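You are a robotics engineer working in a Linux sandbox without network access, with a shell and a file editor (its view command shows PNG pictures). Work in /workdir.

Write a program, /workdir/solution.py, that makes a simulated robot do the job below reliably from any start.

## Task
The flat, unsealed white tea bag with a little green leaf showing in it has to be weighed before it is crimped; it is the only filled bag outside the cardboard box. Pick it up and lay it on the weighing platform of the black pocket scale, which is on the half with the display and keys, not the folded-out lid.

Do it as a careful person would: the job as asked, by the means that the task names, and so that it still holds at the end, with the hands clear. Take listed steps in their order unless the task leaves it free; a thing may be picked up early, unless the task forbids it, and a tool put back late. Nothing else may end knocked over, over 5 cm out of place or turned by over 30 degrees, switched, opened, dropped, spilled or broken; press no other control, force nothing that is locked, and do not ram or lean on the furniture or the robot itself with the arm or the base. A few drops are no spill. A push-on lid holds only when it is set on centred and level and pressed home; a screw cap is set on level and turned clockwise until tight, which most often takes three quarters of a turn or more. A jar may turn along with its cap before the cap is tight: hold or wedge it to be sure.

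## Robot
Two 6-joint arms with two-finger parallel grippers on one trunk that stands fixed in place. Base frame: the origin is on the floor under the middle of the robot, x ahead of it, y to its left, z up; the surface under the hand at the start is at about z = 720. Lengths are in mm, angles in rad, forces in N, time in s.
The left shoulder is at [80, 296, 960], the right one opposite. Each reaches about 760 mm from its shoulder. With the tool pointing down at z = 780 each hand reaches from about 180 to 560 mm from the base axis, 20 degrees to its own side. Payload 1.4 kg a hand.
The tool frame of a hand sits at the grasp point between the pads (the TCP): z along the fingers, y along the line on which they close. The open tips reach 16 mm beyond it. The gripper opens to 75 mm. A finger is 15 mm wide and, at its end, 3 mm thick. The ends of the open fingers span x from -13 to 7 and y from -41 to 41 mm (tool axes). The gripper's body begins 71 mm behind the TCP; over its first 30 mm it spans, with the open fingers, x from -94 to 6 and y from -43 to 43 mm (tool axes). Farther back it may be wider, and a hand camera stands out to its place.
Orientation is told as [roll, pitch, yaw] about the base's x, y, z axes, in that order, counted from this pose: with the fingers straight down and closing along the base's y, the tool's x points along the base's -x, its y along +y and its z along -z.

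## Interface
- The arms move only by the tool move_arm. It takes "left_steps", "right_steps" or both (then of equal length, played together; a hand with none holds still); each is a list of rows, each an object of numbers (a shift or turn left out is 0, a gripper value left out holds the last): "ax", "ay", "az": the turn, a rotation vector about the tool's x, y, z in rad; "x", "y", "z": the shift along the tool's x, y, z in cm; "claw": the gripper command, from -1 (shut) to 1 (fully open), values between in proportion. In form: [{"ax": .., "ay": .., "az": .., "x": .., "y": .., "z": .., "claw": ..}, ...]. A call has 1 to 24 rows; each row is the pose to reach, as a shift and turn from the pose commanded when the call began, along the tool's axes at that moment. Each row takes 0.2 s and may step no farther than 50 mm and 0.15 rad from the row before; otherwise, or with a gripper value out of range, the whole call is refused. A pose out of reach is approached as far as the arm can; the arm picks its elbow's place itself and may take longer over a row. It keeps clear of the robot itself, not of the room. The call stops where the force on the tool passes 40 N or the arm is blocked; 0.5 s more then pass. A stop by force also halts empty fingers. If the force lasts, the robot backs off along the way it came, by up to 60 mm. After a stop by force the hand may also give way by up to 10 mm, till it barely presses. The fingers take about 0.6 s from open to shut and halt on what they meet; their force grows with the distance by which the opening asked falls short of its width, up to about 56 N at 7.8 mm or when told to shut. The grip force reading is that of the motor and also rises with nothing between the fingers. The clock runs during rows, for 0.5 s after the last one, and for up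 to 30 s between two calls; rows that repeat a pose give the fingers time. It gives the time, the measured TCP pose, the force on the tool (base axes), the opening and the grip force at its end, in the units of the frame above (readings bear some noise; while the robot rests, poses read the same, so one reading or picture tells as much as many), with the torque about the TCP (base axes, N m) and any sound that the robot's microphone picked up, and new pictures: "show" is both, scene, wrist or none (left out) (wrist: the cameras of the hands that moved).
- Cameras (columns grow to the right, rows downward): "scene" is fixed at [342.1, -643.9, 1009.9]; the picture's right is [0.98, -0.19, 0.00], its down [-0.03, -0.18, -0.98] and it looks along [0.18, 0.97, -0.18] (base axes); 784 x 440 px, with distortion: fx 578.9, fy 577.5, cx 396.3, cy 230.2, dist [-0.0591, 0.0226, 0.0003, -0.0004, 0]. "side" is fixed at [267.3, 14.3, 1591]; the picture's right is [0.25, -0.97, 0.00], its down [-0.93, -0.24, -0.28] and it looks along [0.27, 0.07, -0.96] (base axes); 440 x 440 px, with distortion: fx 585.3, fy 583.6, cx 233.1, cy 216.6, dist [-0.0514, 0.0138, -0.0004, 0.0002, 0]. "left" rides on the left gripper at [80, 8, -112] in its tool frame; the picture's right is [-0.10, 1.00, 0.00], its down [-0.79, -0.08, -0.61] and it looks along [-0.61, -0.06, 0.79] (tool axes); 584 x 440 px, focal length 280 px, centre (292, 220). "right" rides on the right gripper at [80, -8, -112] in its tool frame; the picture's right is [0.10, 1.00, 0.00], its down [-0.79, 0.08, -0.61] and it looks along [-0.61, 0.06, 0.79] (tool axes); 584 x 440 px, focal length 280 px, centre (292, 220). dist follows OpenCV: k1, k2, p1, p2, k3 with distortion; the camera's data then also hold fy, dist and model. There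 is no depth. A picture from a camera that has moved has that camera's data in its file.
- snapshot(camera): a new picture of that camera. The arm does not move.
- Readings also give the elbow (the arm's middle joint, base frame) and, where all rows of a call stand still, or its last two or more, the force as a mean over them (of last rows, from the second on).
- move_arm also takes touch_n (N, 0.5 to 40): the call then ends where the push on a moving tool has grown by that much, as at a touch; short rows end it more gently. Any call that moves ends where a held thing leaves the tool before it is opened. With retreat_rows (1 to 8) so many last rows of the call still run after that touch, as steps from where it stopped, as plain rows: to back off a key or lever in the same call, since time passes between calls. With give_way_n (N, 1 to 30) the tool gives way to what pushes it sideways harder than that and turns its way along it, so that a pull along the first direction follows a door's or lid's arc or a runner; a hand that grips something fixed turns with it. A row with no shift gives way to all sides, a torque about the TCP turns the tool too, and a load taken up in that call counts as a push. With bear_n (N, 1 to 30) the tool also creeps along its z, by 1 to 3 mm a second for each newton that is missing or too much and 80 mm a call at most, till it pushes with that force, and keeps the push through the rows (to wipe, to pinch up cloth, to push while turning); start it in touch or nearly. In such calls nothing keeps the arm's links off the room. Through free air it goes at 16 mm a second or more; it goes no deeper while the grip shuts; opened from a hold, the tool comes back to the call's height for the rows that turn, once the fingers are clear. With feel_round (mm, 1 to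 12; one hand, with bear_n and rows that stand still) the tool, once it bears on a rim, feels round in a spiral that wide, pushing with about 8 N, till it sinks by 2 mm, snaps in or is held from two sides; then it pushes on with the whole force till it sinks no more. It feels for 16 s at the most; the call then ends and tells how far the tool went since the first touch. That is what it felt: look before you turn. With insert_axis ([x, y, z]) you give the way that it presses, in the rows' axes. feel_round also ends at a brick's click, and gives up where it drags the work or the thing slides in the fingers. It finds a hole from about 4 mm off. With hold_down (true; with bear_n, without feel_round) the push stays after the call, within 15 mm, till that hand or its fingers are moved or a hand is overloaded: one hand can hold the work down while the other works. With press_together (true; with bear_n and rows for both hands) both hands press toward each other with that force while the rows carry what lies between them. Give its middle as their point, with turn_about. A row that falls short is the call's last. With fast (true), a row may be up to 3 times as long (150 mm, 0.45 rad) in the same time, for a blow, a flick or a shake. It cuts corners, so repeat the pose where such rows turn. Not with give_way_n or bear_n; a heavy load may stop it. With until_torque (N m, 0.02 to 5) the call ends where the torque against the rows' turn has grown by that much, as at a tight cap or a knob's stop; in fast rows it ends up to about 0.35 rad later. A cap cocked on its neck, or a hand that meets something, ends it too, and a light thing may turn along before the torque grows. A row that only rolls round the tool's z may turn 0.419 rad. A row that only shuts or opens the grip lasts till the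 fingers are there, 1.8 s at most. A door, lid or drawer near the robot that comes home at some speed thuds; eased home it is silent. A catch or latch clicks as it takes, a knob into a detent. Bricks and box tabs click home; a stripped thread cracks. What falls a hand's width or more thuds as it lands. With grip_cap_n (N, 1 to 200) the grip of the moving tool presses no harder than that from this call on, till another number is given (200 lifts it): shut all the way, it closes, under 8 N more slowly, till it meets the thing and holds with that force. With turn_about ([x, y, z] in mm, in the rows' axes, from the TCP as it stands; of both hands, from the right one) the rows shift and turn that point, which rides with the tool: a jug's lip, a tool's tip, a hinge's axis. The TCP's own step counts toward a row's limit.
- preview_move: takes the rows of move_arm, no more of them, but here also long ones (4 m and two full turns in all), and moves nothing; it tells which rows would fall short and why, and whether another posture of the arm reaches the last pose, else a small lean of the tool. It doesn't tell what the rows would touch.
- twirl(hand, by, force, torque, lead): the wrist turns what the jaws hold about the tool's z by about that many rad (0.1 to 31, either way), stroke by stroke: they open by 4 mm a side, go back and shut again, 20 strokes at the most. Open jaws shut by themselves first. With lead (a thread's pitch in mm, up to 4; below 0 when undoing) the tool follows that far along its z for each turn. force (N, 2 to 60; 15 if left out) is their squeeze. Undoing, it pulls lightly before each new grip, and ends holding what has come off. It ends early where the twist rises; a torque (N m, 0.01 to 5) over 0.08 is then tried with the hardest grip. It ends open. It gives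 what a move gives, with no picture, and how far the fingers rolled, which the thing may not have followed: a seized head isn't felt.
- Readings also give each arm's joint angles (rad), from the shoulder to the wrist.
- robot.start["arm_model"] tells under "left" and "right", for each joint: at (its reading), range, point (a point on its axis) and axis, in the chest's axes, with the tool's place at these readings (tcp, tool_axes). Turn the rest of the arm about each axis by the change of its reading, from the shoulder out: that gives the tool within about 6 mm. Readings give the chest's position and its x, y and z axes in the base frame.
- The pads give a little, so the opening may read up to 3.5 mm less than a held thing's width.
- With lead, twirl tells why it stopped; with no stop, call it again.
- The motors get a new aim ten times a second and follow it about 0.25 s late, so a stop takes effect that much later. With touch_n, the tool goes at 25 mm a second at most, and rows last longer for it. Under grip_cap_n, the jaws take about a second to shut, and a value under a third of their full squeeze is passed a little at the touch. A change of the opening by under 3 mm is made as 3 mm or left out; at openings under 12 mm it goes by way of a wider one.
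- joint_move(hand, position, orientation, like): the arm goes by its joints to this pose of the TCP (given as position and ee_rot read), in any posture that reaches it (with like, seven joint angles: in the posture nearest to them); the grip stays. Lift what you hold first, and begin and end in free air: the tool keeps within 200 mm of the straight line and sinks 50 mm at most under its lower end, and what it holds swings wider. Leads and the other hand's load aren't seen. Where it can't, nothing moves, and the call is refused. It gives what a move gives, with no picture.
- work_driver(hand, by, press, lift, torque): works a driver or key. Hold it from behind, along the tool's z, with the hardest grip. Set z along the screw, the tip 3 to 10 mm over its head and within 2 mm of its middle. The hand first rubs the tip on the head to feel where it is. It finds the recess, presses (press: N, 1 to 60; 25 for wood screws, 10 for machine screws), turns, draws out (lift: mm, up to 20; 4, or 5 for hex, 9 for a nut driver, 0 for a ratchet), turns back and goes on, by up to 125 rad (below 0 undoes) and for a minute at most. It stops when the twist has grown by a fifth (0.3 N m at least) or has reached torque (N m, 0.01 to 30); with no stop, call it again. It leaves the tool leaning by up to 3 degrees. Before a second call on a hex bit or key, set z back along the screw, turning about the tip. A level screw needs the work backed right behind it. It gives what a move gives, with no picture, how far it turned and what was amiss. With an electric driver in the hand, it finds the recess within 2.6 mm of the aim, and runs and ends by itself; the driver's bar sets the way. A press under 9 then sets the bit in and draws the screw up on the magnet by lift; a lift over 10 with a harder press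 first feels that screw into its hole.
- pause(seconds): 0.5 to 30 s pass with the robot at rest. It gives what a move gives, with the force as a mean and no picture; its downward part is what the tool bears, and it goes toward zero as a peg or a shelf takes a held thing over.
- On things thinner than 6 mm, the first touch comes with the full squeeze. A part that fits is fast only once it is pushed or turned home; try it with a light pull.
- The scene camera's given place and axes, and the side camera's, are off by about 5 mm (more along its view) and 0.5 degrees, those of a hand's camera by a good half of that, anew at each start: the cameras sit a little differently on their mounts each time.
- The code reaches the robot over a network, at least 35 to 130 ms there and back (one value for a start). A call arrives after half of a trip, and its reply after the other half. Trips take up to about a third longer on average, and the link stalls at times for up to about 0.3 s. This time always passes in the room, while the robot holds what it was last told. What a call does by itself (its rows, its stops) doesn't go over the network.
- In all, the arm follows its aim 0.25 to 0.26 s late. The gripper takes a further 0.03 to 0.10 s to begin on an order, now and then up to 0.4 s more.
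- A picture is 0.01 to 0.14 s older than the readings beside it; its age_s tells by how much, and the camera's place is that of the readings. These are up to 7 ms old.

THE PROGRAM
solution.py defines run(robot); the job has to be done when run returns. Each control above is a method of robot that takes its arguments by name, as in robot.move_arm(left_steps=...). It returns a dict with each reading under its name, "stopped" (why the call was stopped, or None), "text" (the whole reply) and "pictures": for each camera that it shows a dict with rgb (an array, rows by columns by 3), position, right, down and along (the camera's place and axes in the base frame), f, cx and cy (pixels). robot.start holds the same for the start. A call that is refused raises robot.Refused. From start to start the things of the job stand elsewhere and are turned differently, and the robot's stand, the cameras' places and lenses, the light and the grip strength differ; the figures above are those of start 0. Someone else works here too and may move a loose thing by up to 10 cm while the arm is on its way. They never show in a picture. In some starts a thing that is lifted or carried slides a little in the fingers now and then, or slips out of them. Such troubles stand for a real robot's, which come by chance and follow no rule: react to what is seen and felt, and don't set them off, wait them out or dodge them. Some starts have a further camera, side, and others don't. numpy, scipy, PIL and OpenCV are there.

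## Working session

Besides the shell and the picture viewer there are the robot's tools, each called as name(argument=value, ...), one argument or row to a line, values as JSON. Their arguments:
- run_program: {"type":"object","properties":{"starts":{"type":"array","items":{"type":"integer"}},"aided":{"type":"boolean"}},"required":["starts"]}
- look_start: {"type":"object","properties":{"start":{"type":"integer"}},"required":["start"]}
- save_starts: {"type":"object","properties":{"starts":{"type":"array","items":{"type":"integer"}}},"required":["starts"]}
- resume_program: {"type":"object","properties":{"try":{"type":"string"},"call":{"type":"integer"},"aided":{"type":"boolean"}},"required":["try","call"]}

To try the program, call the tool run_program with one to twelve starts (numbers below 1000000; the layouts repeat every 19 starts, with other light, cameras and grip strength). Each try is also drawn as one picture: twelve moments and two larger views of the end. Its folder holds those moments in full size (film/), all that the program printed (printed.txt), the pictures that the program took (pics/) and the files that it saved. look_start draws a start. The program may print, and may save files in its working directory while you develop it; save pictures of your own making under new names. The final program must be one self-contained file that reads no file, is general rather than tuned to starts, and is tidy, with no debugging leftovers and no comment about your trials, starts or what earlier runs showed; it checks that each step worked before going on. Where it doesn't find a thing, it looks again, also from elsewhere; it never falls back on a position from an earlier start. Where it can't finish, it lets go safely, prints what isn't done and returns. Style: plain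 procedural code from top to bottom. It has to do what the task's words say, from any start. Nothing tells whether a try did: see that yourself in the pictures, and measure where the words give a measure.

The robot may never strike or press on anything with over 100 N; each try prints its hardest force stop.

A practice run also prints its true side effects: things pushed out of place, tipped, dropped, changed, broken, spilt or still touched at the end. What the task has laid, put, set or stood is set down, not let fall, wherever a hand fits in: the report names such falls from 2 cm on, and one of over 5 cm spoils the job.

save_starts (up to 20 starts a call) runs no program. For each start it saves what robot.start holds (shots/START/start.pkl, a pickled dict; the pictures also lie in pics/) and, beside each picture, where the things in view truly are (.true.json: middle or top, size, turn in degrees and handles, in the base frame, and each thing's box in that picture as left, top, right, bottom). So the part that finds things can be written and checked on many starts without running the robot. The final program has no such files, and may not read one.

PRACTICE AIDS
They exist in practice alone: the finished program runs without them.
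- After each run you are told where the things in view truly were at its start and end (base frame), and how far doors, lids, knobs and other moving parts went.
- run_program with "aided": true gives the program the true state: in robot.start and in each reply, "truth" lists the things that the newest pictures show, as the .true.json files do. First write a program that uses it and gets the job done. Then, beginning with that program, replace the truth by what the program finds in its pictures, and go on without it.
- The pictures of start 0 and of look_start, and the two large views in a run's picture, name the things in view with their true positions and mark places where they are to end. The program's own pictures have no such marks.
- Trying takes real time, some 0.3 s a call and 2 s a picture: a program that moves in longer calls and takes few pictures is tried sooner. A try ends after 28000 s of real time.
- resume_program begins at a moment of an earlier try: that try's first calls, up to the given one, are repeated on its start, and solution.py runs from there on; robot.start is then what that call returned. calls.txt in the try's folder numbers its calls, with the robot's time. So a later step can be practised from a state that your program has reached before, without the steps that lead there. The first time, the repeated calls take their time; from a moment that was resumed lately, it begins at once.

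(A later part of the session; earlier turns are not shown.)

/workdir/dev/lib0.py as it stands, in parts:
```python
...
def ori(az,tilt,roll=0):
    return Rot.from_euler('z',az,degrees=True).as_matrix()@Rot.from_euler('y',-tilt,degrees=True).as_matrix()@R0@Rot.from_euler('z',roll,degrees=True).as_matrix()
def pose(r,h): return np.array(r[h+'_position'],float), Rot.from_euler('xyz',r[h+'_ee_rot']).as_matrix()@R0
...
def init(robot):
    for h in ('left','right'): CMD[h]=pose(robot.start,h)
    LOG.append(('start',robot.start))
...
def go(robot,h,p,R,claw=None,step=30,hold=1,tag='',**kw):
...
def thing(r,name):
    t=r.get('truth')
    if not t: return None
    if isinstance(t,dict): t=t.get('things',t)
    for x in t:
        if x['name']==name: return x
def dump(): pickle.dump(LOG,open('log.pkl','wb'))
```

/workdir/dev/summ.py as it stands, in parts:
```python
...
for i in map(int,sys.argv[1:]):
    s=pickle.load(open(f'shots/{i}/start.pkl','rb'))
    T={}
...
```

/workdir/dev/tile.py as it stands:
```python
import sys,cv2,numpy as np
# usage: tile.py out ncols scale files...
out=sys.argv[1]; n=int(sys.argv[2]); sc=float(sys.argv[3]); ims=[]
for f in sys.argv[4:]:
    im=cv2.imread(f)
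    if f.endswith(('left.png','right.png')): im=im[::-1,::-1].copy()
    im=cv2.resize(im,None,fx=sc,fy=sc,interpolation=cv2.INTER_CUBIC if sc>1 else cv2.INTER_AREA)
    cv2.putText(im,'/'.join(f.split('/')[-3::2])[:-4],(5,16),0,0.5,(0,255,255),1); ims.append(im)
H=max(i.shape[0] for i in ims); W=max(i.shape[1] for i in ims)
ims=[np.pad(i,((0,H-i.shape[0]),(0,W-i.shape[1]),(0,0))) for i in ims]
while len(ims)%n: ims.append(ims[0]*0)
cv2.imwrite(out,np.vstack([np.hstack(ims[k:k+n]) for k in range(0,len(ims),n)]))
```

View /workdir/dev/a.png

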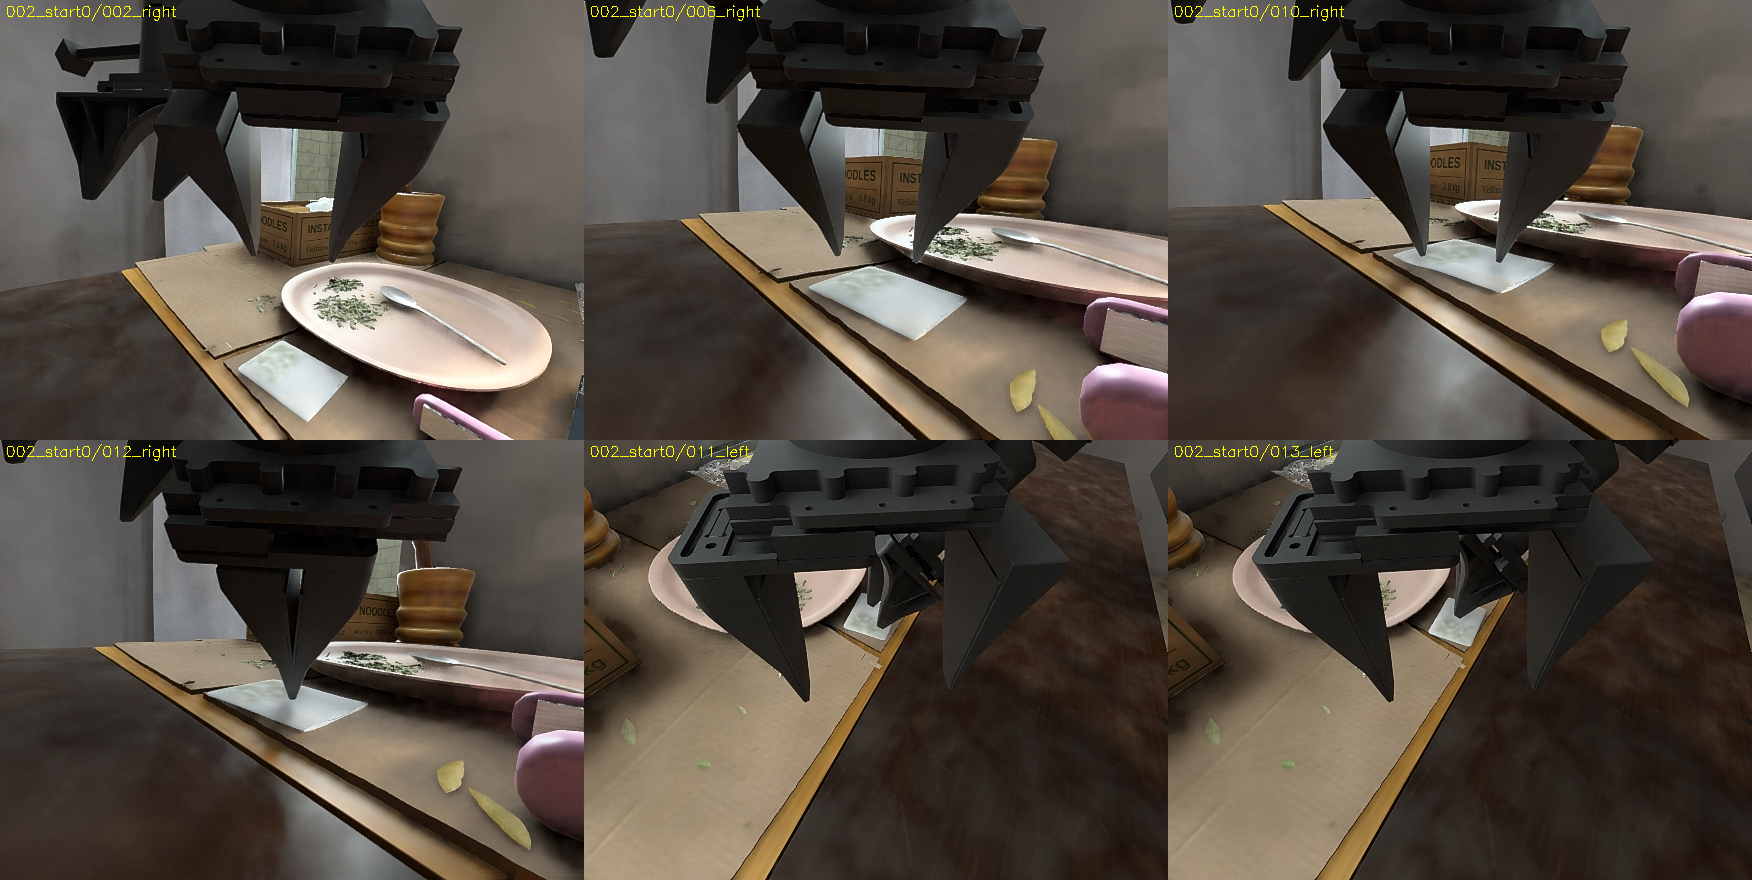

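```bash
cd /workdir; cat > dev/e2.py <<'E'
def still(robot,h,n,claw=None,tag='',**kw):
    rows=[dict(x=0.0) for _ in range(n)]
    if claw is not None:
        cl=np.broadcast_to(claw,n) if np.ndim(claw)==0 else claw
        for r,c in zip(rows,cl): r['claw']=float(c)
    r=robot.move_arm(**{h+'_steps':rows},**kw)
    pm,Rm=pose(r,h)
    print(tag,h,'t',r['clock'],'pos',pm,'F',r[h+'_wrist_force'],'w',r[h+'_grip_width'],r[h+'_grip_force'],'stop',r['stopped'], [l for l in r['text'].split('\n') if not l.startswith(('left','right','chest','clock'))])
    LOG.append((tag,r))
    b=thing(r,'unsealed tea bag')
    if b: print('      bag',{k:v for k,v in b.items() if k not in('name','box','corners')})
    return r
def run(robot):
    init(robot)
    b=np.array(thing(robot.start,'unsealed tea bag')['centre'])
    mode=0 if b[1]>140 else 1
    go(robot,'right',b+[-70,-110,50],ori(60,20),tag='obs',show='wrist')
    if mode==0:
        R=ori(7,0); c=0.3
    else:
        R=ori(-83,0); c=0.9
    go(robot,'left',b+[0,0,100],R,claw=c,tag='above',show='both')
    r=go(robot,'left',b+[0,0,30],R,tag='near',show='both')
    still(robot,'left',4,tag='bear',bear_n=5,show='both')
    LOG.append(('R',robot.snapshot(camera='right')))
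    for cl in ((0,-0.4,-1) if mode==0 else (0.4,0.2,-0.2,-1)):
        still(robot,'left',4,claw=cl,tag='shut',bear_n=5,show='both')
        LOG.append(('R',robot.snapshot(camera='right')))
    r=robot.move_arm(left_steps=[dict(z=-k*0.5) for k in range(1,9)],show='both'); print(thing(r,'unsealed tea bag'))
    LOG.append(('R',robot.snapshot(camera='right')))
    r=robot.move_arm(left_steps=[dict(z=k*0.4) for k in range(1,9)],show='both'); print(thing(r,'unsealed tea bag'))
    still(robot,'left',4,claw=1,tag='open',show='both')
    LOG.append(('R',robot.snapshot(camera='right')))
    r=robot.move_arm(left_steps=[dict(z=-k*1) for k in range(1,9)],show='both'); print(thing(r,'unsealed tea bag'))
    dump()
E
cat dev/lib0.py dev/e2.py > solution.py
```

```text
(no output)
```

run_program(
  starts=[0,2],
  aided=true,
)

```text
start 0: the program ran to its end; ended at 23 s after 17 calls; force stops 0; side effects: none; picture: runs/003_start0/film.png
truly, at the start (base frame, mm): unsealed tea bag middle [499.0, 163.0, 725.0], its own corners [[521.0, 203.0, 726.0], [467.0, 196.0, 726.0], [477.0, 126.0, 725.0], [531.0, 134.0, 725.0]], 100% lying open; scale platform top [636.0, -46.0, 740.0], turned 178.0 degrees; crimping iron jaw middle [501.0, 7.0, 735.0], turned to 16.0 degrees (shut 16.0, open 0.0); dried leaf middle [486.0, 88.0, 724.0], turned 8.0 degrees; crimping iron switch middle [538.0, -31.0, 747.0], slid to 7.0 (shut 0.0, open 7.0); dried leaf middle [474.0, 76.0, 724.0], turned 45.0 degrees; mini crimping iron middle [532.0, -12.0, 735.0], turned 93.0 degrees; scale lid middle [577.0, -30.0, 739.0], turned to 179.5 degrees (shut 0.0, open 180.0); dried leaf middle [545.0, 398.0, 724.0], turned 15.0 degrees; plastic plate middle [665.0, 160.0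, 734.0], turned -90.0 degrees; scale tare key middle [620.0, -8.0, 737.0], slid to -0.0 (shut 0.0, open 2.0); scale power key middle [621.0, 3.0, 737.0], slid to -0.0 (shut 0.0, open 2.0); plastic spoon middle [669.0, 126.0, 730.0], turned 71.0 degrees; dried leaf middle [621.0, 404.0, 724.0], turned -28.0 degrees; pocket scale middle [638.0, -33.0, 732.0], turned 178.0 degrees; dried leaf middle [601.0, 478.0, 724.0], turned -55.0 degrees
truly, at the end (base frame, mm): unsealed tea bag middle [500.0, 142.0, 726.0], its own corners [[521.0, 177.0, 724.0], [470.0, 166.0, 735.0], [477.0, 110.0, 724.0], [531.0, 118.0, 728.0]], 89% lying open; scale platform top [636.0, -46.0, 740.0], turned 178.0 degrees; dried leaf middle [474.0, 76.0, 724.0], turned 45.0 degrees; dried leaf middle [486.0, 88.0, 724.0], turned 8.0 degrees; crimping iron jaw middle [501.0, 7.0, 735.0], turned to 16.0 degrees (shut 16.0, open 0.0); mini crimping iron middle [532.0, -12.0, 735.0], turned 93.0 degrees; crimping iron switch middle [538.0, -31.0, 747.0], slid to 7.0 (shut 0.0, open 7.0); scale lid middle [577.0, -30.0, 739.0], turned to 179.5 degrees (shut 0.0, open 180.0); plastic plate middle [665.0, 160.0, 734.0], turned -90.0 degrees; dried leaf middle [552.0, 344.0, 724.0], turned -15.0 degrees; plastic spoon middle [669.0, 126.0, 730.0], turned 71.0 degrees; scale power key middle [621.0, 3.0, 737.0], slid to -0.0 (shut 0.0, open 2.0); scale tare key middle [620.0, -8.0, 737.0], slid to -0.0 (shut 0.0, open 2.0); pocket scale middle [638.0, -33.0, 732.0], turned 178.0 degrees; dried leaf middle [545.0, 398.0, 724.0], turned 15.0 degrees; dried leaf middle [621.0, 404.0, 724.0], turned -28.0 degrees
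truly, parts that move: crimping iron jaw turns from 16 (shut) to 0 (open) degrees: 16 at the start, 16 to 16 on the way, 16 at the end; crimping iron switch slides from 0 (shut) to 7 (open) mm: 7 at the start, 7 to 7 on the way, 7 at the end; scale lid turns from 0 (shut) to 180 (open) degrees: 179.5 at the start, 179.5 to 179.5 on the way, 179.5 at the end; scale tare key slides from 0 (shut) to 2 (open) mm: -0 at the start, -0 to -0 on the way, -0 at the end; scale power key slides from 0 (shut) to 2 (open) mm: -0 at the start, -0 to -0 on the way, -0 at the end
 0.9] w 49.0 0.1 stop None
      bag {'centre': [499.0, 163.0, 725.0], 'top_z': 728.0, 'own_corners': [[521.0, 203.0, 726.0], [467.0, 196.0, 726.0], [477.0, 126.0, 725.0], [531.0, 134.0, 725.0]], 'lies_open': 1.0}
bear left t 7.8 pos [503.8 162.1 751.7] F [1.0, -0.1, 1.1] w 49.0 0.1 stop None []
      bag {'centre': [499.0, 163.0, 725.0], 'top_z': 728.0, 'own_corners': [[521.0, 203.0, 726.0], [467.0, 196.0, 726.0], [477.0, 126.0, 725.0], [531.0, 134.0, 725.0]], 'lies_open': 1.0}
shut left t 9.9 pos [503.4 162.5 740.3] F [-4.8, 1.5, 4.0] w 37.9 0.1 stop None []
      bag {'centre': [500.0, 163.0, 725.0], 'top_z': 727.0, 'own_corners': [[523.0, 202.0, 725.0], [468.0, 196.0, 726.0], [477.0, 126.0, 725.0], [531.0, 133.0, 725.0]], 'lies_open': 1.0}
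shut left t 11.8 pos [504.1 161.3 739.4] F [-4.9, 0.8, 6.4] w 21.8 0.5 stop None []
      bag {'centre': [499.0, 169.0, 725.0], 'top_z': 728.0, 'own_corners': [[521.0, 207.0, 726.0], [467.0, 201.0, 727.0], [477.0, 132.0, 725.0], [531.0, 141.0, 725.0]], 'lies_open': 1.0}
shut left t 13.9 pos [503.9 159.8 738.5] F [-4.5, 1.5, 7.3] w 1.8 56.2 stop None []
      bag {'centre': [499.0, 168.0, 726.0], 'top_z': 743.0, 'own_corners': [[522.0, 196.0, 724.0], [474.0, 185.0, 743.0], [475.0, 141.0, 724.0], [529.0, 150.0, 726.0]], 'lies_open': 0.7}
{'name': 'unsealed tea bag', 'centre': [493.0, 171.0, 729.0], 'corners': [[523.0, 153.0, 728.0], [517.0, 198.0, 724.0], [466.0, 193.0, 737.0], [469.0, 145.0, 724.0]], 'top_z': 742.0, 'own_corners': [[517.0, 198.0, 724.0], [466.0, 193.0, 737.0], [469.0, 145.0, 724.0], [523.0, 153.0, 728.0]], 'lies_open': 0.72}
{'name': 'unsealed tea bag', 'centre': [499.0, 169.0, 726.0], 'corners': [[530.0, 151.0, 726.0], [522.0, 197.0, 724.0], [474.0, 187.0, 741.0], [476.0, 142.0, 724.0]], 'top_z': 741.0, 'own_corners': [[522.0, 197.0, 724.0], [474.0, 187.0, 741.0], [476.0, 142.0, 724.0], [530.0, 151.0, 726.0]], 'lies_open': 0.71}
open left t 20.4 pos [502.  162.3 739.7] F [-1.3, 1.3, 4.9] w 74.7 0.0 stop None []
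      bag {'centre': [501.0, 141.0, 726.0], 'top_z': 734.0, 'own_corners': [[522.0, 177.0, 724.0], [470.0, 165.0, 734.0], [479.0, 110.0, 724.0], [533.0, 118.0, 727.0]], 'lies_open': 0.9}
{'name': 'unsealed tea bag', 'centre': [500.0, 142.0, 726.0], 'corners': [[531.0, 118.0, 728.0], [521.0, 177.0, 724.0], [470.0, 166.0, 735.0], [477.0, 110.0, 724.0]], 'top_z': 735.0, 'own_corners': [[521.0, 177.0, 724.0], [470.0, 166.0, 735.0], [477.0, 110.0, 724.0], [531.0, 118.0, 728.0]], 'lies_open': 0.89}

start 2: the program ran to its end; ended at 24 s after 19 calls; force stops 0; side effects: none; picture: runs/003_start2/film.png
truly, at the start (base frame, mm): unsealed tea bag middle [499.0, 113.0, 725.0], its own corners [[521.0, 153.0, 726.0], [467.0, 146.0, 726.0], [477.0, 77.0, 725.0], [531.0, 84.0, 725.0]], 100% lying open; scale platform top [653.0, -89.0, 740.0], turned -100.0 degrees; dried leaf middle [486.0, 38.0, 724.0], turned 8.0 degrees; dried leaf middle [551.0, 294.0, 724.0], turned -15.0 degrees; dried leaf middle [474.0, 26.0, 724.0], turned 45.0 degrees; dried leaf middle [545.0, 348.0, 724.0], turned 15.0 degrees; crimping iron jaw middle [501.0, -43.0, 735.0], turned to 16.0 degrees (shut 16.0, open 0.0); dried leaf middle [621.0, 355.0, 724.0], turned -28.0 degrees; mini crimping iron middle [532.0, -62.0, 735.0], turned 93.0 degrees; plastic plate middle [665.0, 110.0, 734.0], turned -90.0 degrees; plastic spoon middle [669.0, 76.0, 730.0], turned 71.0 degrees; dried leaf middle [601.0, 428.0, 724.0], turned -55.0 degrees; scale power key middle [602.0, -98.0, 737.0], slid to -0.0 (shut 0.0, open 2.0); scale tare key middle [613.0, -99.0, 737.0], slid to -0.0 (shut 0.0, open 2.0)
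truly, at the end (base frame, mm): unsealed tea bag middle [499.0, 113.0, 725.0], its own corners [[521.0, 153.0, 726.0], [467.0, 146.0, 726.0], [477.0, 77.0, 725.0], [531.0, 84.0, 725.0]], 100% lying open; scale platform top [653.0, -89.0, 740.0], turned -100.0 degrees; dried leaf middle [474.0, 26.0, 724.0], turned 45.0 degrees; dried leaf middle [486.0, 38.0, 724.0], turned 8.0 degrees; crimping iron jaw middle [501.0, -43.0, 735.0], turned to 16.0 degrees (shut 16.0, open 0.0); mini crimping iron middle [532.0, -62.0, 735.0], turned 93.0 degrees; crimping iron switch middle [539.0, -81.0, 747.0], slid to 7.0 (shut 0.0, open 7.0); scale power key middle [602.0, -98.0, 737.0], slid to -0.0 (shut 0.0, open 2.0); scale tare key middle [613.0, -99.0, 737.0], slid to -0.0 (shut 0.0, open 2.0); dried leaf middle [551.0, 294.0, 724.0], turned -15.0 degrees; pocket scale middle [640.0, -85.0, 732.0], turned -100.0 degrees; scale lid middle [630.0, -145.0, 739.0], turned to 180.0 degrees (shut 0.0, open 180.0); dried leaf middle [545.0, 348.0, 724.0], turned 15.0 degrees; plastic plate middle [665.0, 110.0, 734.0], turned -90.0 degrees; plastic spoon middle [669.0, 76.0, 730.0], turned 71.0 degrees; dried leaf middle [621.0, 355.0, 724.0], turned -28.0 degrees
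truly, parts that move: crimping iron jaw turns from 16 (shut) to 0 (open) degrees: 16 at the start, 16 to 16 on the way, 16 at the end; scale power key slides from 0 (shut) to 2 (open) mm: -0 at the start, -0 to -0 on the way, -0 at the end; scale tare key slides from 0 (shut) to 2 (open) mm: -0 at the start, -0 to -0 on the way, -0 at the end; crimping iron switch slides from 0 (shut) to 7 (open) mm: 7 at the start, 7 to 7 on the way, 7 at the end; scale lid turns from 0 (shut) to 180 (open) degrees: 180 at the start, 180 to 180 on the way, 180 at the end
70.7 831.4] F [-0.2, 0.4, 1.5] w 71.0 0.1 stop None []
      bag {'centre': [499.0, 113.0, 725.0], 'top_z': 728.0, 'own_corners': [[521.0, 153.0, 726.0], [467.0, 146.0, 726.0], [477.0, 77.0, 725.0], [531.0, 84.0, 725.0]], 'lies_open': 1.0}
shut left t 9.7 pos [421.1 170.1 820.3] F [0.8, 0.4, 2.6] w 52.8 0.1 stop None []
      bag {'centre': [499.0, 113.0, 725.0], 'top_z': 728.0, 'own_corners': [[521.0, 153.0, 726.0], [467.0, 146.0, 726.0], [477.0, 77.0, 725.0], [531.0, 84.0, 725.0]], 'lies_open': 1.0}
shut left t 11.4 pos [422.  170.2 807.9] F [0.4, 0.3, 1.5] w 45.1 0.1 stop None []
      bag {'centre': [499.0, 113.0, 725.0], 'top_z': 728.0, 'own_corners': [[521.0, 153.0, 726.0], [467.0, 146.0, 726.0], [477.0, 77.0, 725.0], [531.0, 84.0, 725.0]], 'lies_open': 1.0}
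shut left t 13.2 pos [421.5 170.1 796.6] F [-1.0, 0.5, 1.8] w 30.1 0.1 stop None []
      bag {'centre': [499.0, 113.0, 725.0], 'top_z': 728.0, 'own_corners': [[521.0, 153.0, 726.0], [467.0, 146.0, 726.0], [477.0, 77.0, 725.0], [531.0, 84.0, 725.0]], 'lies_open': 1.0}
shut left t 15.0 pos [421.4 169.9 785. ] F [0.5, -0.6, 2.6] w 0.0 39.3 stop None []
      bag {'centre': [499.0, 113.0, 725.0], 'top_z': 728.0, 'own_corners': [[521.0, 153.0, 726.0], [467.0, 146.0, 726.0], [477.0, 77.0, 725.0], [531.0, 84.0, 725.0]], 'lies_open': 1.0}
{'name': 'unsealed tea bag', 'centre': [499.0, 113.0, 725.0], 'corners': [[531.0, 84.0, 725.0], [521.0, 153.0, 726.0], [467.0, 146.0, 726.0], [477.0, 77.0, 725.0]], 'top_z': 728.0, 'own_corners': [[521.0, 153.0, 726.0], [467.0, 146.0, 726.0], [477.0, 77.0, 725.0], [531.0, 84.0, 725.0]], 'lies_open': 1.0}
{'name': 'unsealed tea bag', 'centre': [499.0, 113.0, 725.0], 'corners': [[531.0, 84.0, 725.0], [521.0, 153.0, 726.0], [467.0, 146.0, 726.0], [477.0, 77.0, 725.0]], 'top_z': 728.0, 'own_corners': [[521.0, 153.0, 726.0], [467.0, 146.0, 726.0], [477.0, 77.0, 725.0], [531.0, 84.0, 725.0]], 'lies_open': 1.0}
open left t 21.8 pos [421.  170.1 791.4] F [0.1, -0.2, 0.6] w 74.9 0.1 stop None []
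      bag {'centre': [499.0, 113.0, 725.0], 'top_z': 728.0, 'own_corners': [[521.0, 153.0, 726.0], [467.0, 146.0, 726.0], [477.0, 77.0, 725.0], [531.0, 84.0, 725.0]], 'lies_open': 1.0}
{'name': 'unsealed tea bag', 'centre': [499.0, 113.0, 725.0], 'corners': [[531.0, 84.0, 725.0], [521.0, 153.0, 726.0], [467.0, 146.0, 726.0], [477.0, 77.0, 725.0]], 'top_z': 728.0, 'own_corners': [[521.0, 153.0, 726.0], [467.0, 146.0, 726.0], [477.0, 77.0, 725.0], [531.0, 84.0, 725.0]], 'lies_open': 1.0}
```

```bash
cd /workdir; grep -v '^ \|^{' runs/003_start2/printed.txt | cut -c1-250 | head -5; grep -v '^ \|^{' runs/003_start0/printed.txt | cut -c1-250 | head -5;  P=runs/003_start0/pics; ls $P | grep png | tr '\n' ' '; python3 dev/tile.py dev/a.png 3 1 $P/006_left.png $P/008_left.png $P/010_left.png $P/012_left.png $P/015_left.png $P/017_left.png $P/011_right.png $P/013_right.png $P/016_right.png
```

```text
obs right t 3.0 cmd [429.   3. 775.] err [-0.8  1.1  3.4] roterr [-0.23 -0.05 -0.36] F [-4.2, -2.7, 0.5] w 74.9 0.2 stop None
above left t 5.0 cmd [499. 113. 825.] err [-81.3  59.9  85.2] roterr [ 0.38 -0.25 52.  ] F [-10.1, 4.3, -2.6] w 71.0 0.0 stop None
near left t 6.4 cmd [499. 113. 755.] err [-77.1  57.6  87.8] roterr [-0.12 -0.57 52.  ] F [-0.2, 0.9, 1.2] w 71.0 0.0 stop None
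bear left t 7.9 pos [421.3 170.7 831.4] F [-0.2, 0.4, 1.5] w 71.0 0.1 stop None []
shut left t 9.7 pos [421.1 170.1 820.3] F [0.8, 0.4, 2.6] w 52.8 0.1 stop None []
obs right t 3.0 cmd [429.  53. 775.] err [ 0.2 -1.7  4.9] roterr [-0.1   0.06 -0.58] F [-1.9, -2.7, 0.6] w 75.0 0.0 stop None
above left t 5.0 cmd [499. 163. 825.] err [-2.2  0.7 -0.7] roterr [-0.15  0.27 -0.07] F [-11.4, 2.8, -1.1] w 49.0 0.1 stop None
near left t 6.4 cmd [499. 163. 755.] err [ 4.8 -0.7  8.4] roterr [-0.43 -0.75 -0.01] F [0.3, -0.2, 0.9] w 49.0 0.1 stop None
bear left t 7.8 pos [503.8 162.1 751.7] F [1.0, -0.1, 1.1] w 49.0 0.1 stop None []
shut left t 9.9 pos [503.4 162.5 740.3] F [-4.8, 1.5, 4.0] w 37.9 0.1 stop None []
000_left.png 000_right.png 000_scene.png 000_side.png 001_right.png 002_left.png 002_scene.png 003_left.png 003_scene.png 004_left.png 004_scene.png 005_right.png 006_left.png 006_scene.png 007_right.png 008_left.png 008_scene.png 009_right.png 010_left.png 010_scene.png 011_right.png 012_left.png 012_scene.png 013_right.png 014_left.png 014_scene.png 015_left.png 015_scene.png 016_right.png 017_left.png 017_scene.png 
```

View /workdir/dev/a.png

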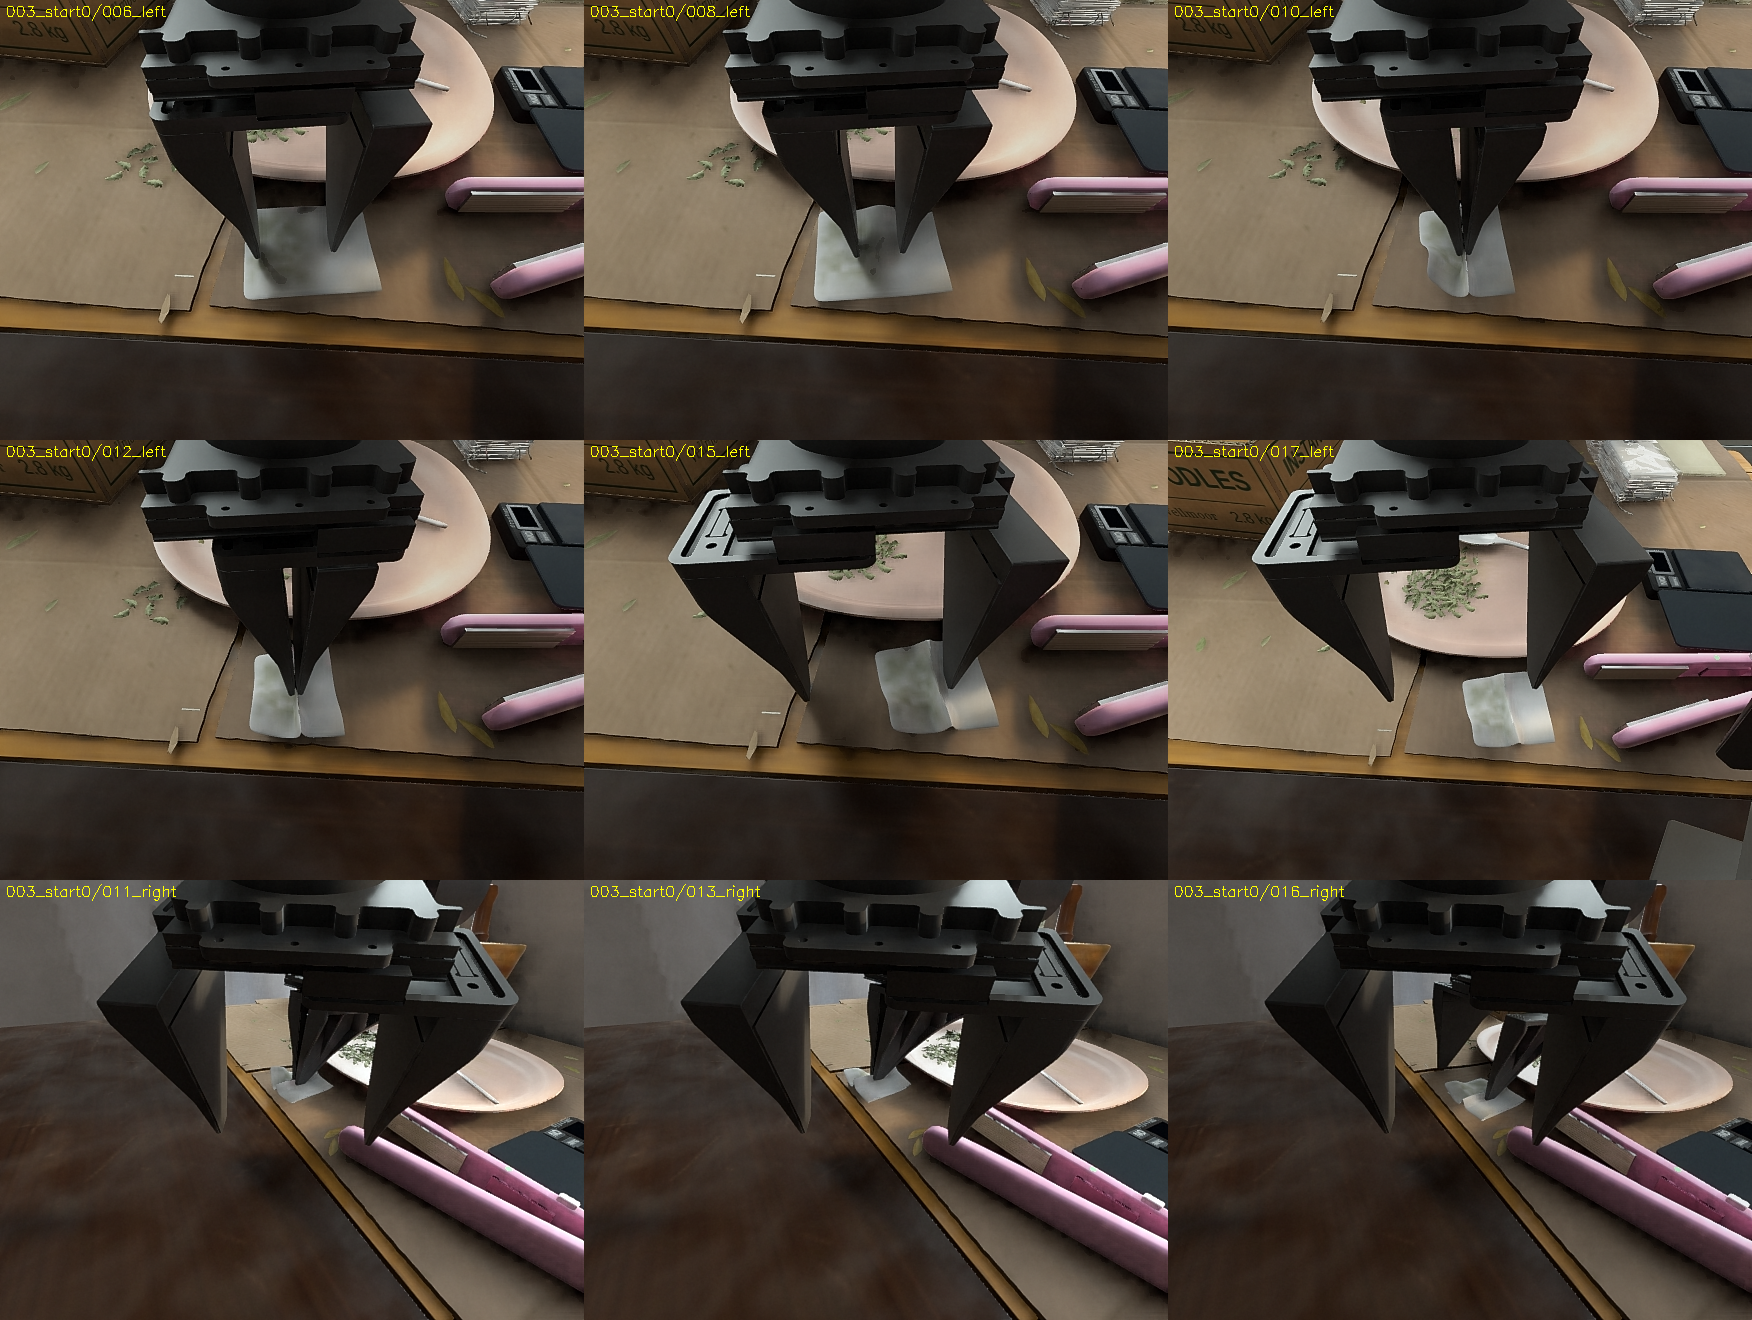

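```bash
cd /workdir; python3 - <<'E'
import pickle
L=pickle.load(open('runs/003_start2/log.pkl','rb'))
print(L[2][1]['text']); print(L[2][1].keys())
L=pickle.load(open('runs/003_start0/log.pkl','rb'))
for t,r in L:
    print(t, r.get('left_position'), list(r['pictures']), r.get('taken'))
print(L[5][1]['text'])
print(L[5][1]['truth'])
E
cat shots/0/pics/000_left.true.json | head -c 1500
```

```text
clock: 5.0
left_position: [417.7, 172.9, 910.2]
left_ee_rot: [0.007, 0.003, -0.541]
left_wrist_force: [-10.1, 4.3, -2.6]
left_ft_torque: [-0.07, -0.03, -0.01]
left_grip_width: 71.0
left_grip_force: 0.0
left_joint angles: [0.365, 0.616, 0.0, 1.295, 1.234, 1.578, -0.176]
left_elbow: [221.0, 238.1, 1174.9]
left hand out of reach, approached as far as the arm can: row 6 (row 6: the arm would meet the other arm; short by 4.0 mm and 0.035 rad)
right_position: [428.3, 4.1, 778.4]
right_ee_rot: [-0.003, -0.346, 1.042]
right_wrist_force: [-4.1, -2.5, -0.1]
right_ft_torque: [-0.06, -0.02, -0.06]
right_grip_width: 74.9
right_grip_force: 0.1
right_joint angles: [0.681, 0.838, 0.0, 1.456, 0.524, 1.454, -0.342]
right_elbow: [228.1, -164.2, 1137.1]
left joints allow a turn about the tool's z of: [1.92, -2.269]
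chest position: [0.1, -0.0, 960.1]
chest axes: [[1.0, 0.0, 0.0], [0.0, 1.0, 0.0], [0.0, 0.0, 1.0]]
dict_keys(['stopped', 'text', 'clock', 'left_position', 'left_ee_rot', 'left_wrist_force', 'left_ft_torque', 'left_grip_width', 'left_grip_force', 'left_joint angles', 'left_elbow', 'left hand out of reach, approached as far as the arm can', 'right_position', 'right_ee_rot', 'right_wrist_force', 'right_ft_torque', 'right_grip_width', 'right_grip_force', 'right_joint angles', 'right_elbow', "left joints allow a turn about the tool's z of", 'chest position', 'chest axes', 'truth', 'pictures'])
start [399.4, 217.1, 932.7] ['scene', 'right', 'left', 'side'] None
obs [399.4, 217.4, 932.7] ['right'] None
above [496.8, 163.7, 824.3] ['scene', 'left'] None
near [503.8, 162.3, 763.4] ['scene', 'left'] None
bear [503.8, 162.1, 751.7] ['scene', 'left'] None
R None ['right'] 
shut [503.4, 162.5, 740.3] ['scene', 'left'] None
R None ['right'] 
shut [504.1, 161.3, 739.4] ['scene', 'left'] None
R None ['right'] 
shut [503.9, 159.8, 738.5] ['scene', 'left'] None
R None ['right'] 
R None ['right'] 
open [502.0, 162.3, 739.7] ['scene', 'left'] None
R None ['right'] 
taken
[{'name': 'unsealed tea bag', 'centre': [499.0, 163.0, 725.0], 'corners': [[531.0, 134.0, 725.0], [521.0, 203.0, 726.0], [467.0, 196.0, 726.0], [477.0, 126.0, 725.0]], 'top_z': 728.0, 'own_corners': [[521.0, 203.0, 726.0], [467.0, 196.0, 726.0], [477.0, 126.0, 725.0], [531.0, 134.0, 725.0]], 'lies_open': 1.0}, {'name': 'scale platform', 'top': [636.0, -46.0, 740.0], 'size': [52.0, 58.0], 'yaw': 178.0}, {'name': 'dried leaf', 'centre': [474.0, 76.0, 724.0], 'size': [21.0, 6.0, 1.0], 'yaw': 45.0, 'tilt': 0, 'foot_top_z': [723.0, 725.0]}, {'name': 'dried leaf', 'centre': [486.0, 88.0, 724.0], 'size': [24.0, 6.0, 1.0], 'yaw': 8.0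, 'tilt': 0, 'foot_top_z': [723.0, 725.0]}, {'name': 'crimping iron jaw', 'centre': [501.0, 7.0, 735.0], 'handles': [[499.0, -9.0, 735.0]], 'moves': 'turns', 'axis': [0.0, 0.0, 1.0], 'pivot': [532.0, -65.0, 735.0], 'now': 16.0, 'shut_open': [16.0, 0.0]}, {'name': 'mini crimping iron', 'centre': [532.0, -12.0, 735.0], 'size': [192.0, 24.0, 22.0], 'yaw': 93.0, 'tilt': 0, 'foot_top_z': [723.0, 746.0]}, {'name': 'crimping iron switch', 'centre': [538.0, -31.0, 747.0], 'handles': [[538.0, -31.0, 748.0]], 'moves': 'slides', 'axis': [-0.05, 1.0, 0.0], 'now': 7.0, 'shut_open': [0.0, 7.0]}, {'name': 'plastic plate', 'centre': [665.0, 160.0, 734.0], 'size': [262.0, 262.0, 20.0], 'yaw': -90.0, 'tilt': 0, 'foot_top_z': [723.0, 744.0]}, {'name': 'plastic spoon', 'centre': [669.0, 126.0, 730.0], 'size': [152.0, 33.0, 11.0], 'yaw': 71.0, 'tilt': 4, 'foot_top_z': [720.0, 741.0]}, {'name': 'scale lid', 'centre': [577.0, -30.0, 739.0], 'handles': [[549.0, -29.0, 739.0]], 'moves': 'turns', 'axis': [-0.04, -1.0, 0.0], 'pivot': [608.0, -32.0, 741.0], 'now': 179.5, 'shut_open': [0.0, 180.0]}, {'name': 'dried leaf', 'centre': [552.0, 344.0, 724.0], 'size': [12.0, 5.0, 1.0], 'yaw': -15.0, 'tilt': 0, 'foot_top_z': [723.0, 725.0]}, {'name': 'scale power key', 'centre': [621.0, 3.0, 737.0], 'handles': [[621.0, 3.0, 738.0]], 'moves': 'slides', 'axis': [0.0, 0.0, -1.0], 'now': -0.0, 'shut_open': [0.0, 2.0]}, {'name': 'scale tare key', 'centre': [620.0, -8.0, 737.0], 'handles': [[620.0, -8.0, 738.0]], 'moves': 'slides', 'axis': [0.0, 0.0, -1.0], 'now': -0.0, 'shut_open': [0.0, 2.0]}, {'name': 'pocket scale', 'centre': [638.0, -33.0, 732.0], 'size': [60.0, 88.0, 17.0], 'yaw': 178.0, 'tilt': 0, 'foot_top_z': [723.0, 740.0]}, {'name': 'dried leaf', 'centre': [621.0, 404.0, 724.0], 'size': [29.0, 9.0, 1.0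], 'yaw': -28.0, 'tilt': 0, 'foot_top_z': [723.0, 725.0]}, {'name': 'dried leaf', 'centre': [827.0, 89.0, 724.0], 'size': [23.0, 8.0, 1.0], 'yaw': -82.0, 'tilt': 0, 'foot_top_z': [723.0, 725.0]}]
{"time_s": 0.0, "things": [{"name": "unsealed tea bag", "centre": [499.0, 163.0, 725.0], "corners": [[531.0, 134.0, 725.0], [521.0, 203.0, 726.0], [467.0, 196.0, 726.0], [477.0, 126.0, 725.0]], "top_z": 728.0, "own_corners": [[521.0, 203.0, 726.0], [467.0, 196.0, 726.0], [477.0, 126.0, 725.0], [531.0, 134.0, 725.0]], "lies_open": 1.0, "box": [224, 176, 284, 220]}, {"name": "scale platform", "top": [636.0, -46.0, 740.0], "size": [52.0, 58.0], "yaw": 178.0}, {"name": "crimping iron jaw", "centre": [501.0, 7.0, 735.0], "handles": [[499.0, -9.0, 735.0]], "moves": "turns", "axis": [0.0, 0.0, 1.0], "pivot": [532.0, -65.0, 735.0], "now": 16.0, "shut_open": [16.0, 0.0], "box": [88, 188, 183, 232]}, {"name": "dried leaf", "centre": [486.0, 88.0, 724.0], "size": [24.0, 6.0, 1.0], "yaw": 8.0, "tilt": 0, "foot_top_z": [723.0, 725.0], "box": [192, 185, 200, 201]}, {"name": "crimping iron switch", "centre": [538.0, -31.0, 747.0], "handles": [[538.0, -31.0, 748.0]], "moves": "slides", "axis": [-0.05, 1.0, 0.0], "now": 7.0, "shut_open": [0.0, 7.0]}, {"name": "dried leaf", "centre": [474.0, 76.0, 724.0], "size": [21.0, 6.0, 1.0], "yaw": 45.0, "tilt": 0, "foot_top_z": [723.0, 725.0], "box": [178, 181, 191, 190]}, {"name": "mini crimping iron", "centre": [532.0, -12.0, 735.0], "size": [192.0, 24.0, 22.0], "yaw": 93.0, "tilt": 0, "foot_top_z": [723.0, 746.0], "box": [65, 220, 193, 244]}, {"name": "scale lid", "centre": [577.0, -30.0, 739.0], "handles": [[549.0, -29.0, 739.0]], "moves": "turns", 
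```

```bash
cd /workdir; cat > dev/geo.py <<'E'
import numpy as np, cv2, pickle, json, glob
from scipy.spatial.transform import Rotation as Rot
from scipy.optimize import least_squares
np.set_printoptions(precision=2,suppress=True,linewidth=200)
def camR(p):
    U,_,V=np.linalg.svd(np.array([p['right'],p['down'],p['along']]).T); return U@V
def proj(p,X,R=None,t=None):
    R=camR(p) if R is None else R; t=np.array(p['position']) if t is None else t
    c=(np.asarray(X,float)-t)@R; x=c[...,:2]/c[...,2:]
    if 'dist' in p:
        k1,k2,p1,p2,k3=p['dist']; r2=(x**2).sum(-1,keepdims=True); x=x*(1+k1*r2+k2*r2**2)
    return x*[p['f'],p.get('fy',p['f'])]+[p['cx'],p['cy']]
E
python3 - <<'E'
import sys; sys.path.insert(0,'dev')
from geo import *
tiles=[]
for i in range(19):
    s=pickle.load(open(f'shots/{i}/start.pkl','rb'))
    for c in ('left','right'):
        p=s['pictures'][c]; T=json.load(open(f'shots/{i}/pics/000_{c}.true.json'))['things']
        b=[t for t in T if t['name']=='unsealed tea bag']
        if not b or 'box' not in b[0]: continue
        b=b[0]; uv=proj(p,b['own_corners']); bx=np.r_[uv.min(0),uv.max(0)]
        print(i,c,b['box'],bx.round(0))
        im=np.pad(p['rgb'],((100,100),(100,100),(0,0))).copy()
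        cv2.polylines(im,[np.int32(uv+100)],True,(255,0,0),1)
        u,v=np.int32(uv.mean(0))+100
        t=im[v-70:v+70,u-70:u+70]
        if t.shape==(140,140,3):
            t=cv2.resize(t,None,fx=1.5,fy=1.5); cv2.putText(t,f'{i}{c[0]}',(2,14),0,.5,(255,255,0)); tiles.append(t)
while len(tiles)%8: tiles.append(tiles[0]*0)
cv2.imwrite('dev/a.png',np.vstack([np.hstack(tiles[k:k+8]) for k in range(0,len(tiles),8)])[:,:,::-1])
E
```

```text
0 left [224, 176, 284, 220] [227. 156. 291. 203.]
0 right [421, 221, 481, 252] [413. 235. 475. 264.]
1 left [215, 169, 279, 215] [215. 159. 279. 205.]
1 right [418, 208, 470, 235] [414. 210. 466. 237.]
2 left [214, 162, 272, 202] [208. 173. 266. 214.]
2 right [400, 229, 416, 243] [367. 228. 411. 251.]
3 left [274, 218, 321, 250] [283. 205. 331. 238.]
3 right [408, 200, 459, 229] [413. 213. 466. 240.]
4 left [271, 200, 321, 235] [281. 196. 332. 231.]
4 right [426, 226, 481, 255] [399. 215. 452. 243.]
5 left [257, 183, 310, 221] [249. 183. 303. 220.]
5 right [414, 205, 466, 232] [421. 216. 476. 243.]
6 left [242, 191, 305, 234] [248. 189. 312. 234.]
6 right [415, 218, 469, 247] [402. 217. 454. 244.]
7 left [268, 179, 325, 221] [270. 181. 328. 223.]
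7 right [440, 227, 499, 257] [421. 224. 479. 252.]
8 left [248, 214, 300, 250] [264. 200. 316. 235.]
8 right [459, 201, 522, 233] [447. 204. 509. 234.]
9 left [237, 181, 298, 222] [241. 185. 302. 227.]
9 right [398, 226, 445, 254] [389. 219. 444. 247.]
10 left [254, 188, 313, 230] [249. 197. 306. 236.]
10 right [424, 219, 480, 247] [415. 213. 471. 241.]
11 left [223, 184, 279, 222] [229. 180. 286. 219.]
11 right [404, 201, 451, 227] [400. 206. 448. 232.]
12 left [263, 226, 309, 256] [274. 220. 320. 250.]
12 right [440, 238, 499, 264] [434. 235. 493. 262.]
13 left [278, 174, 327, 209] [277. 185. 325. 220.]
13 right [401, 210, 448, 236] [393. 203. 442. 229.]
14 left [270, 184, 318, 217] [266. 194. 315. 228.]
14 right [426, 214, 474, 241] [407. 206. 455. 232.]
15 left [230, 178, 286, 216] [230. 184. 288. 224.]
15 right [406, 222, 457, 249] [401. 219. 455. 247.]
16 left [293, 198, 341, 231] [296. 195. 344. 229.]
16 right [432, 207, 488, 235] [419. 214. 473. 242.]
17 left [289, 211, 333, 241] [296. 206. 339. 236.]
17 right [414, 217, 463, 244] [402. 212. 453. 239.]
18 left [251, 175, 310, 216] [258. 175. 319. 219.]
18 right [412, 218, 460, 244] [414. 221. 465. 247.]
```

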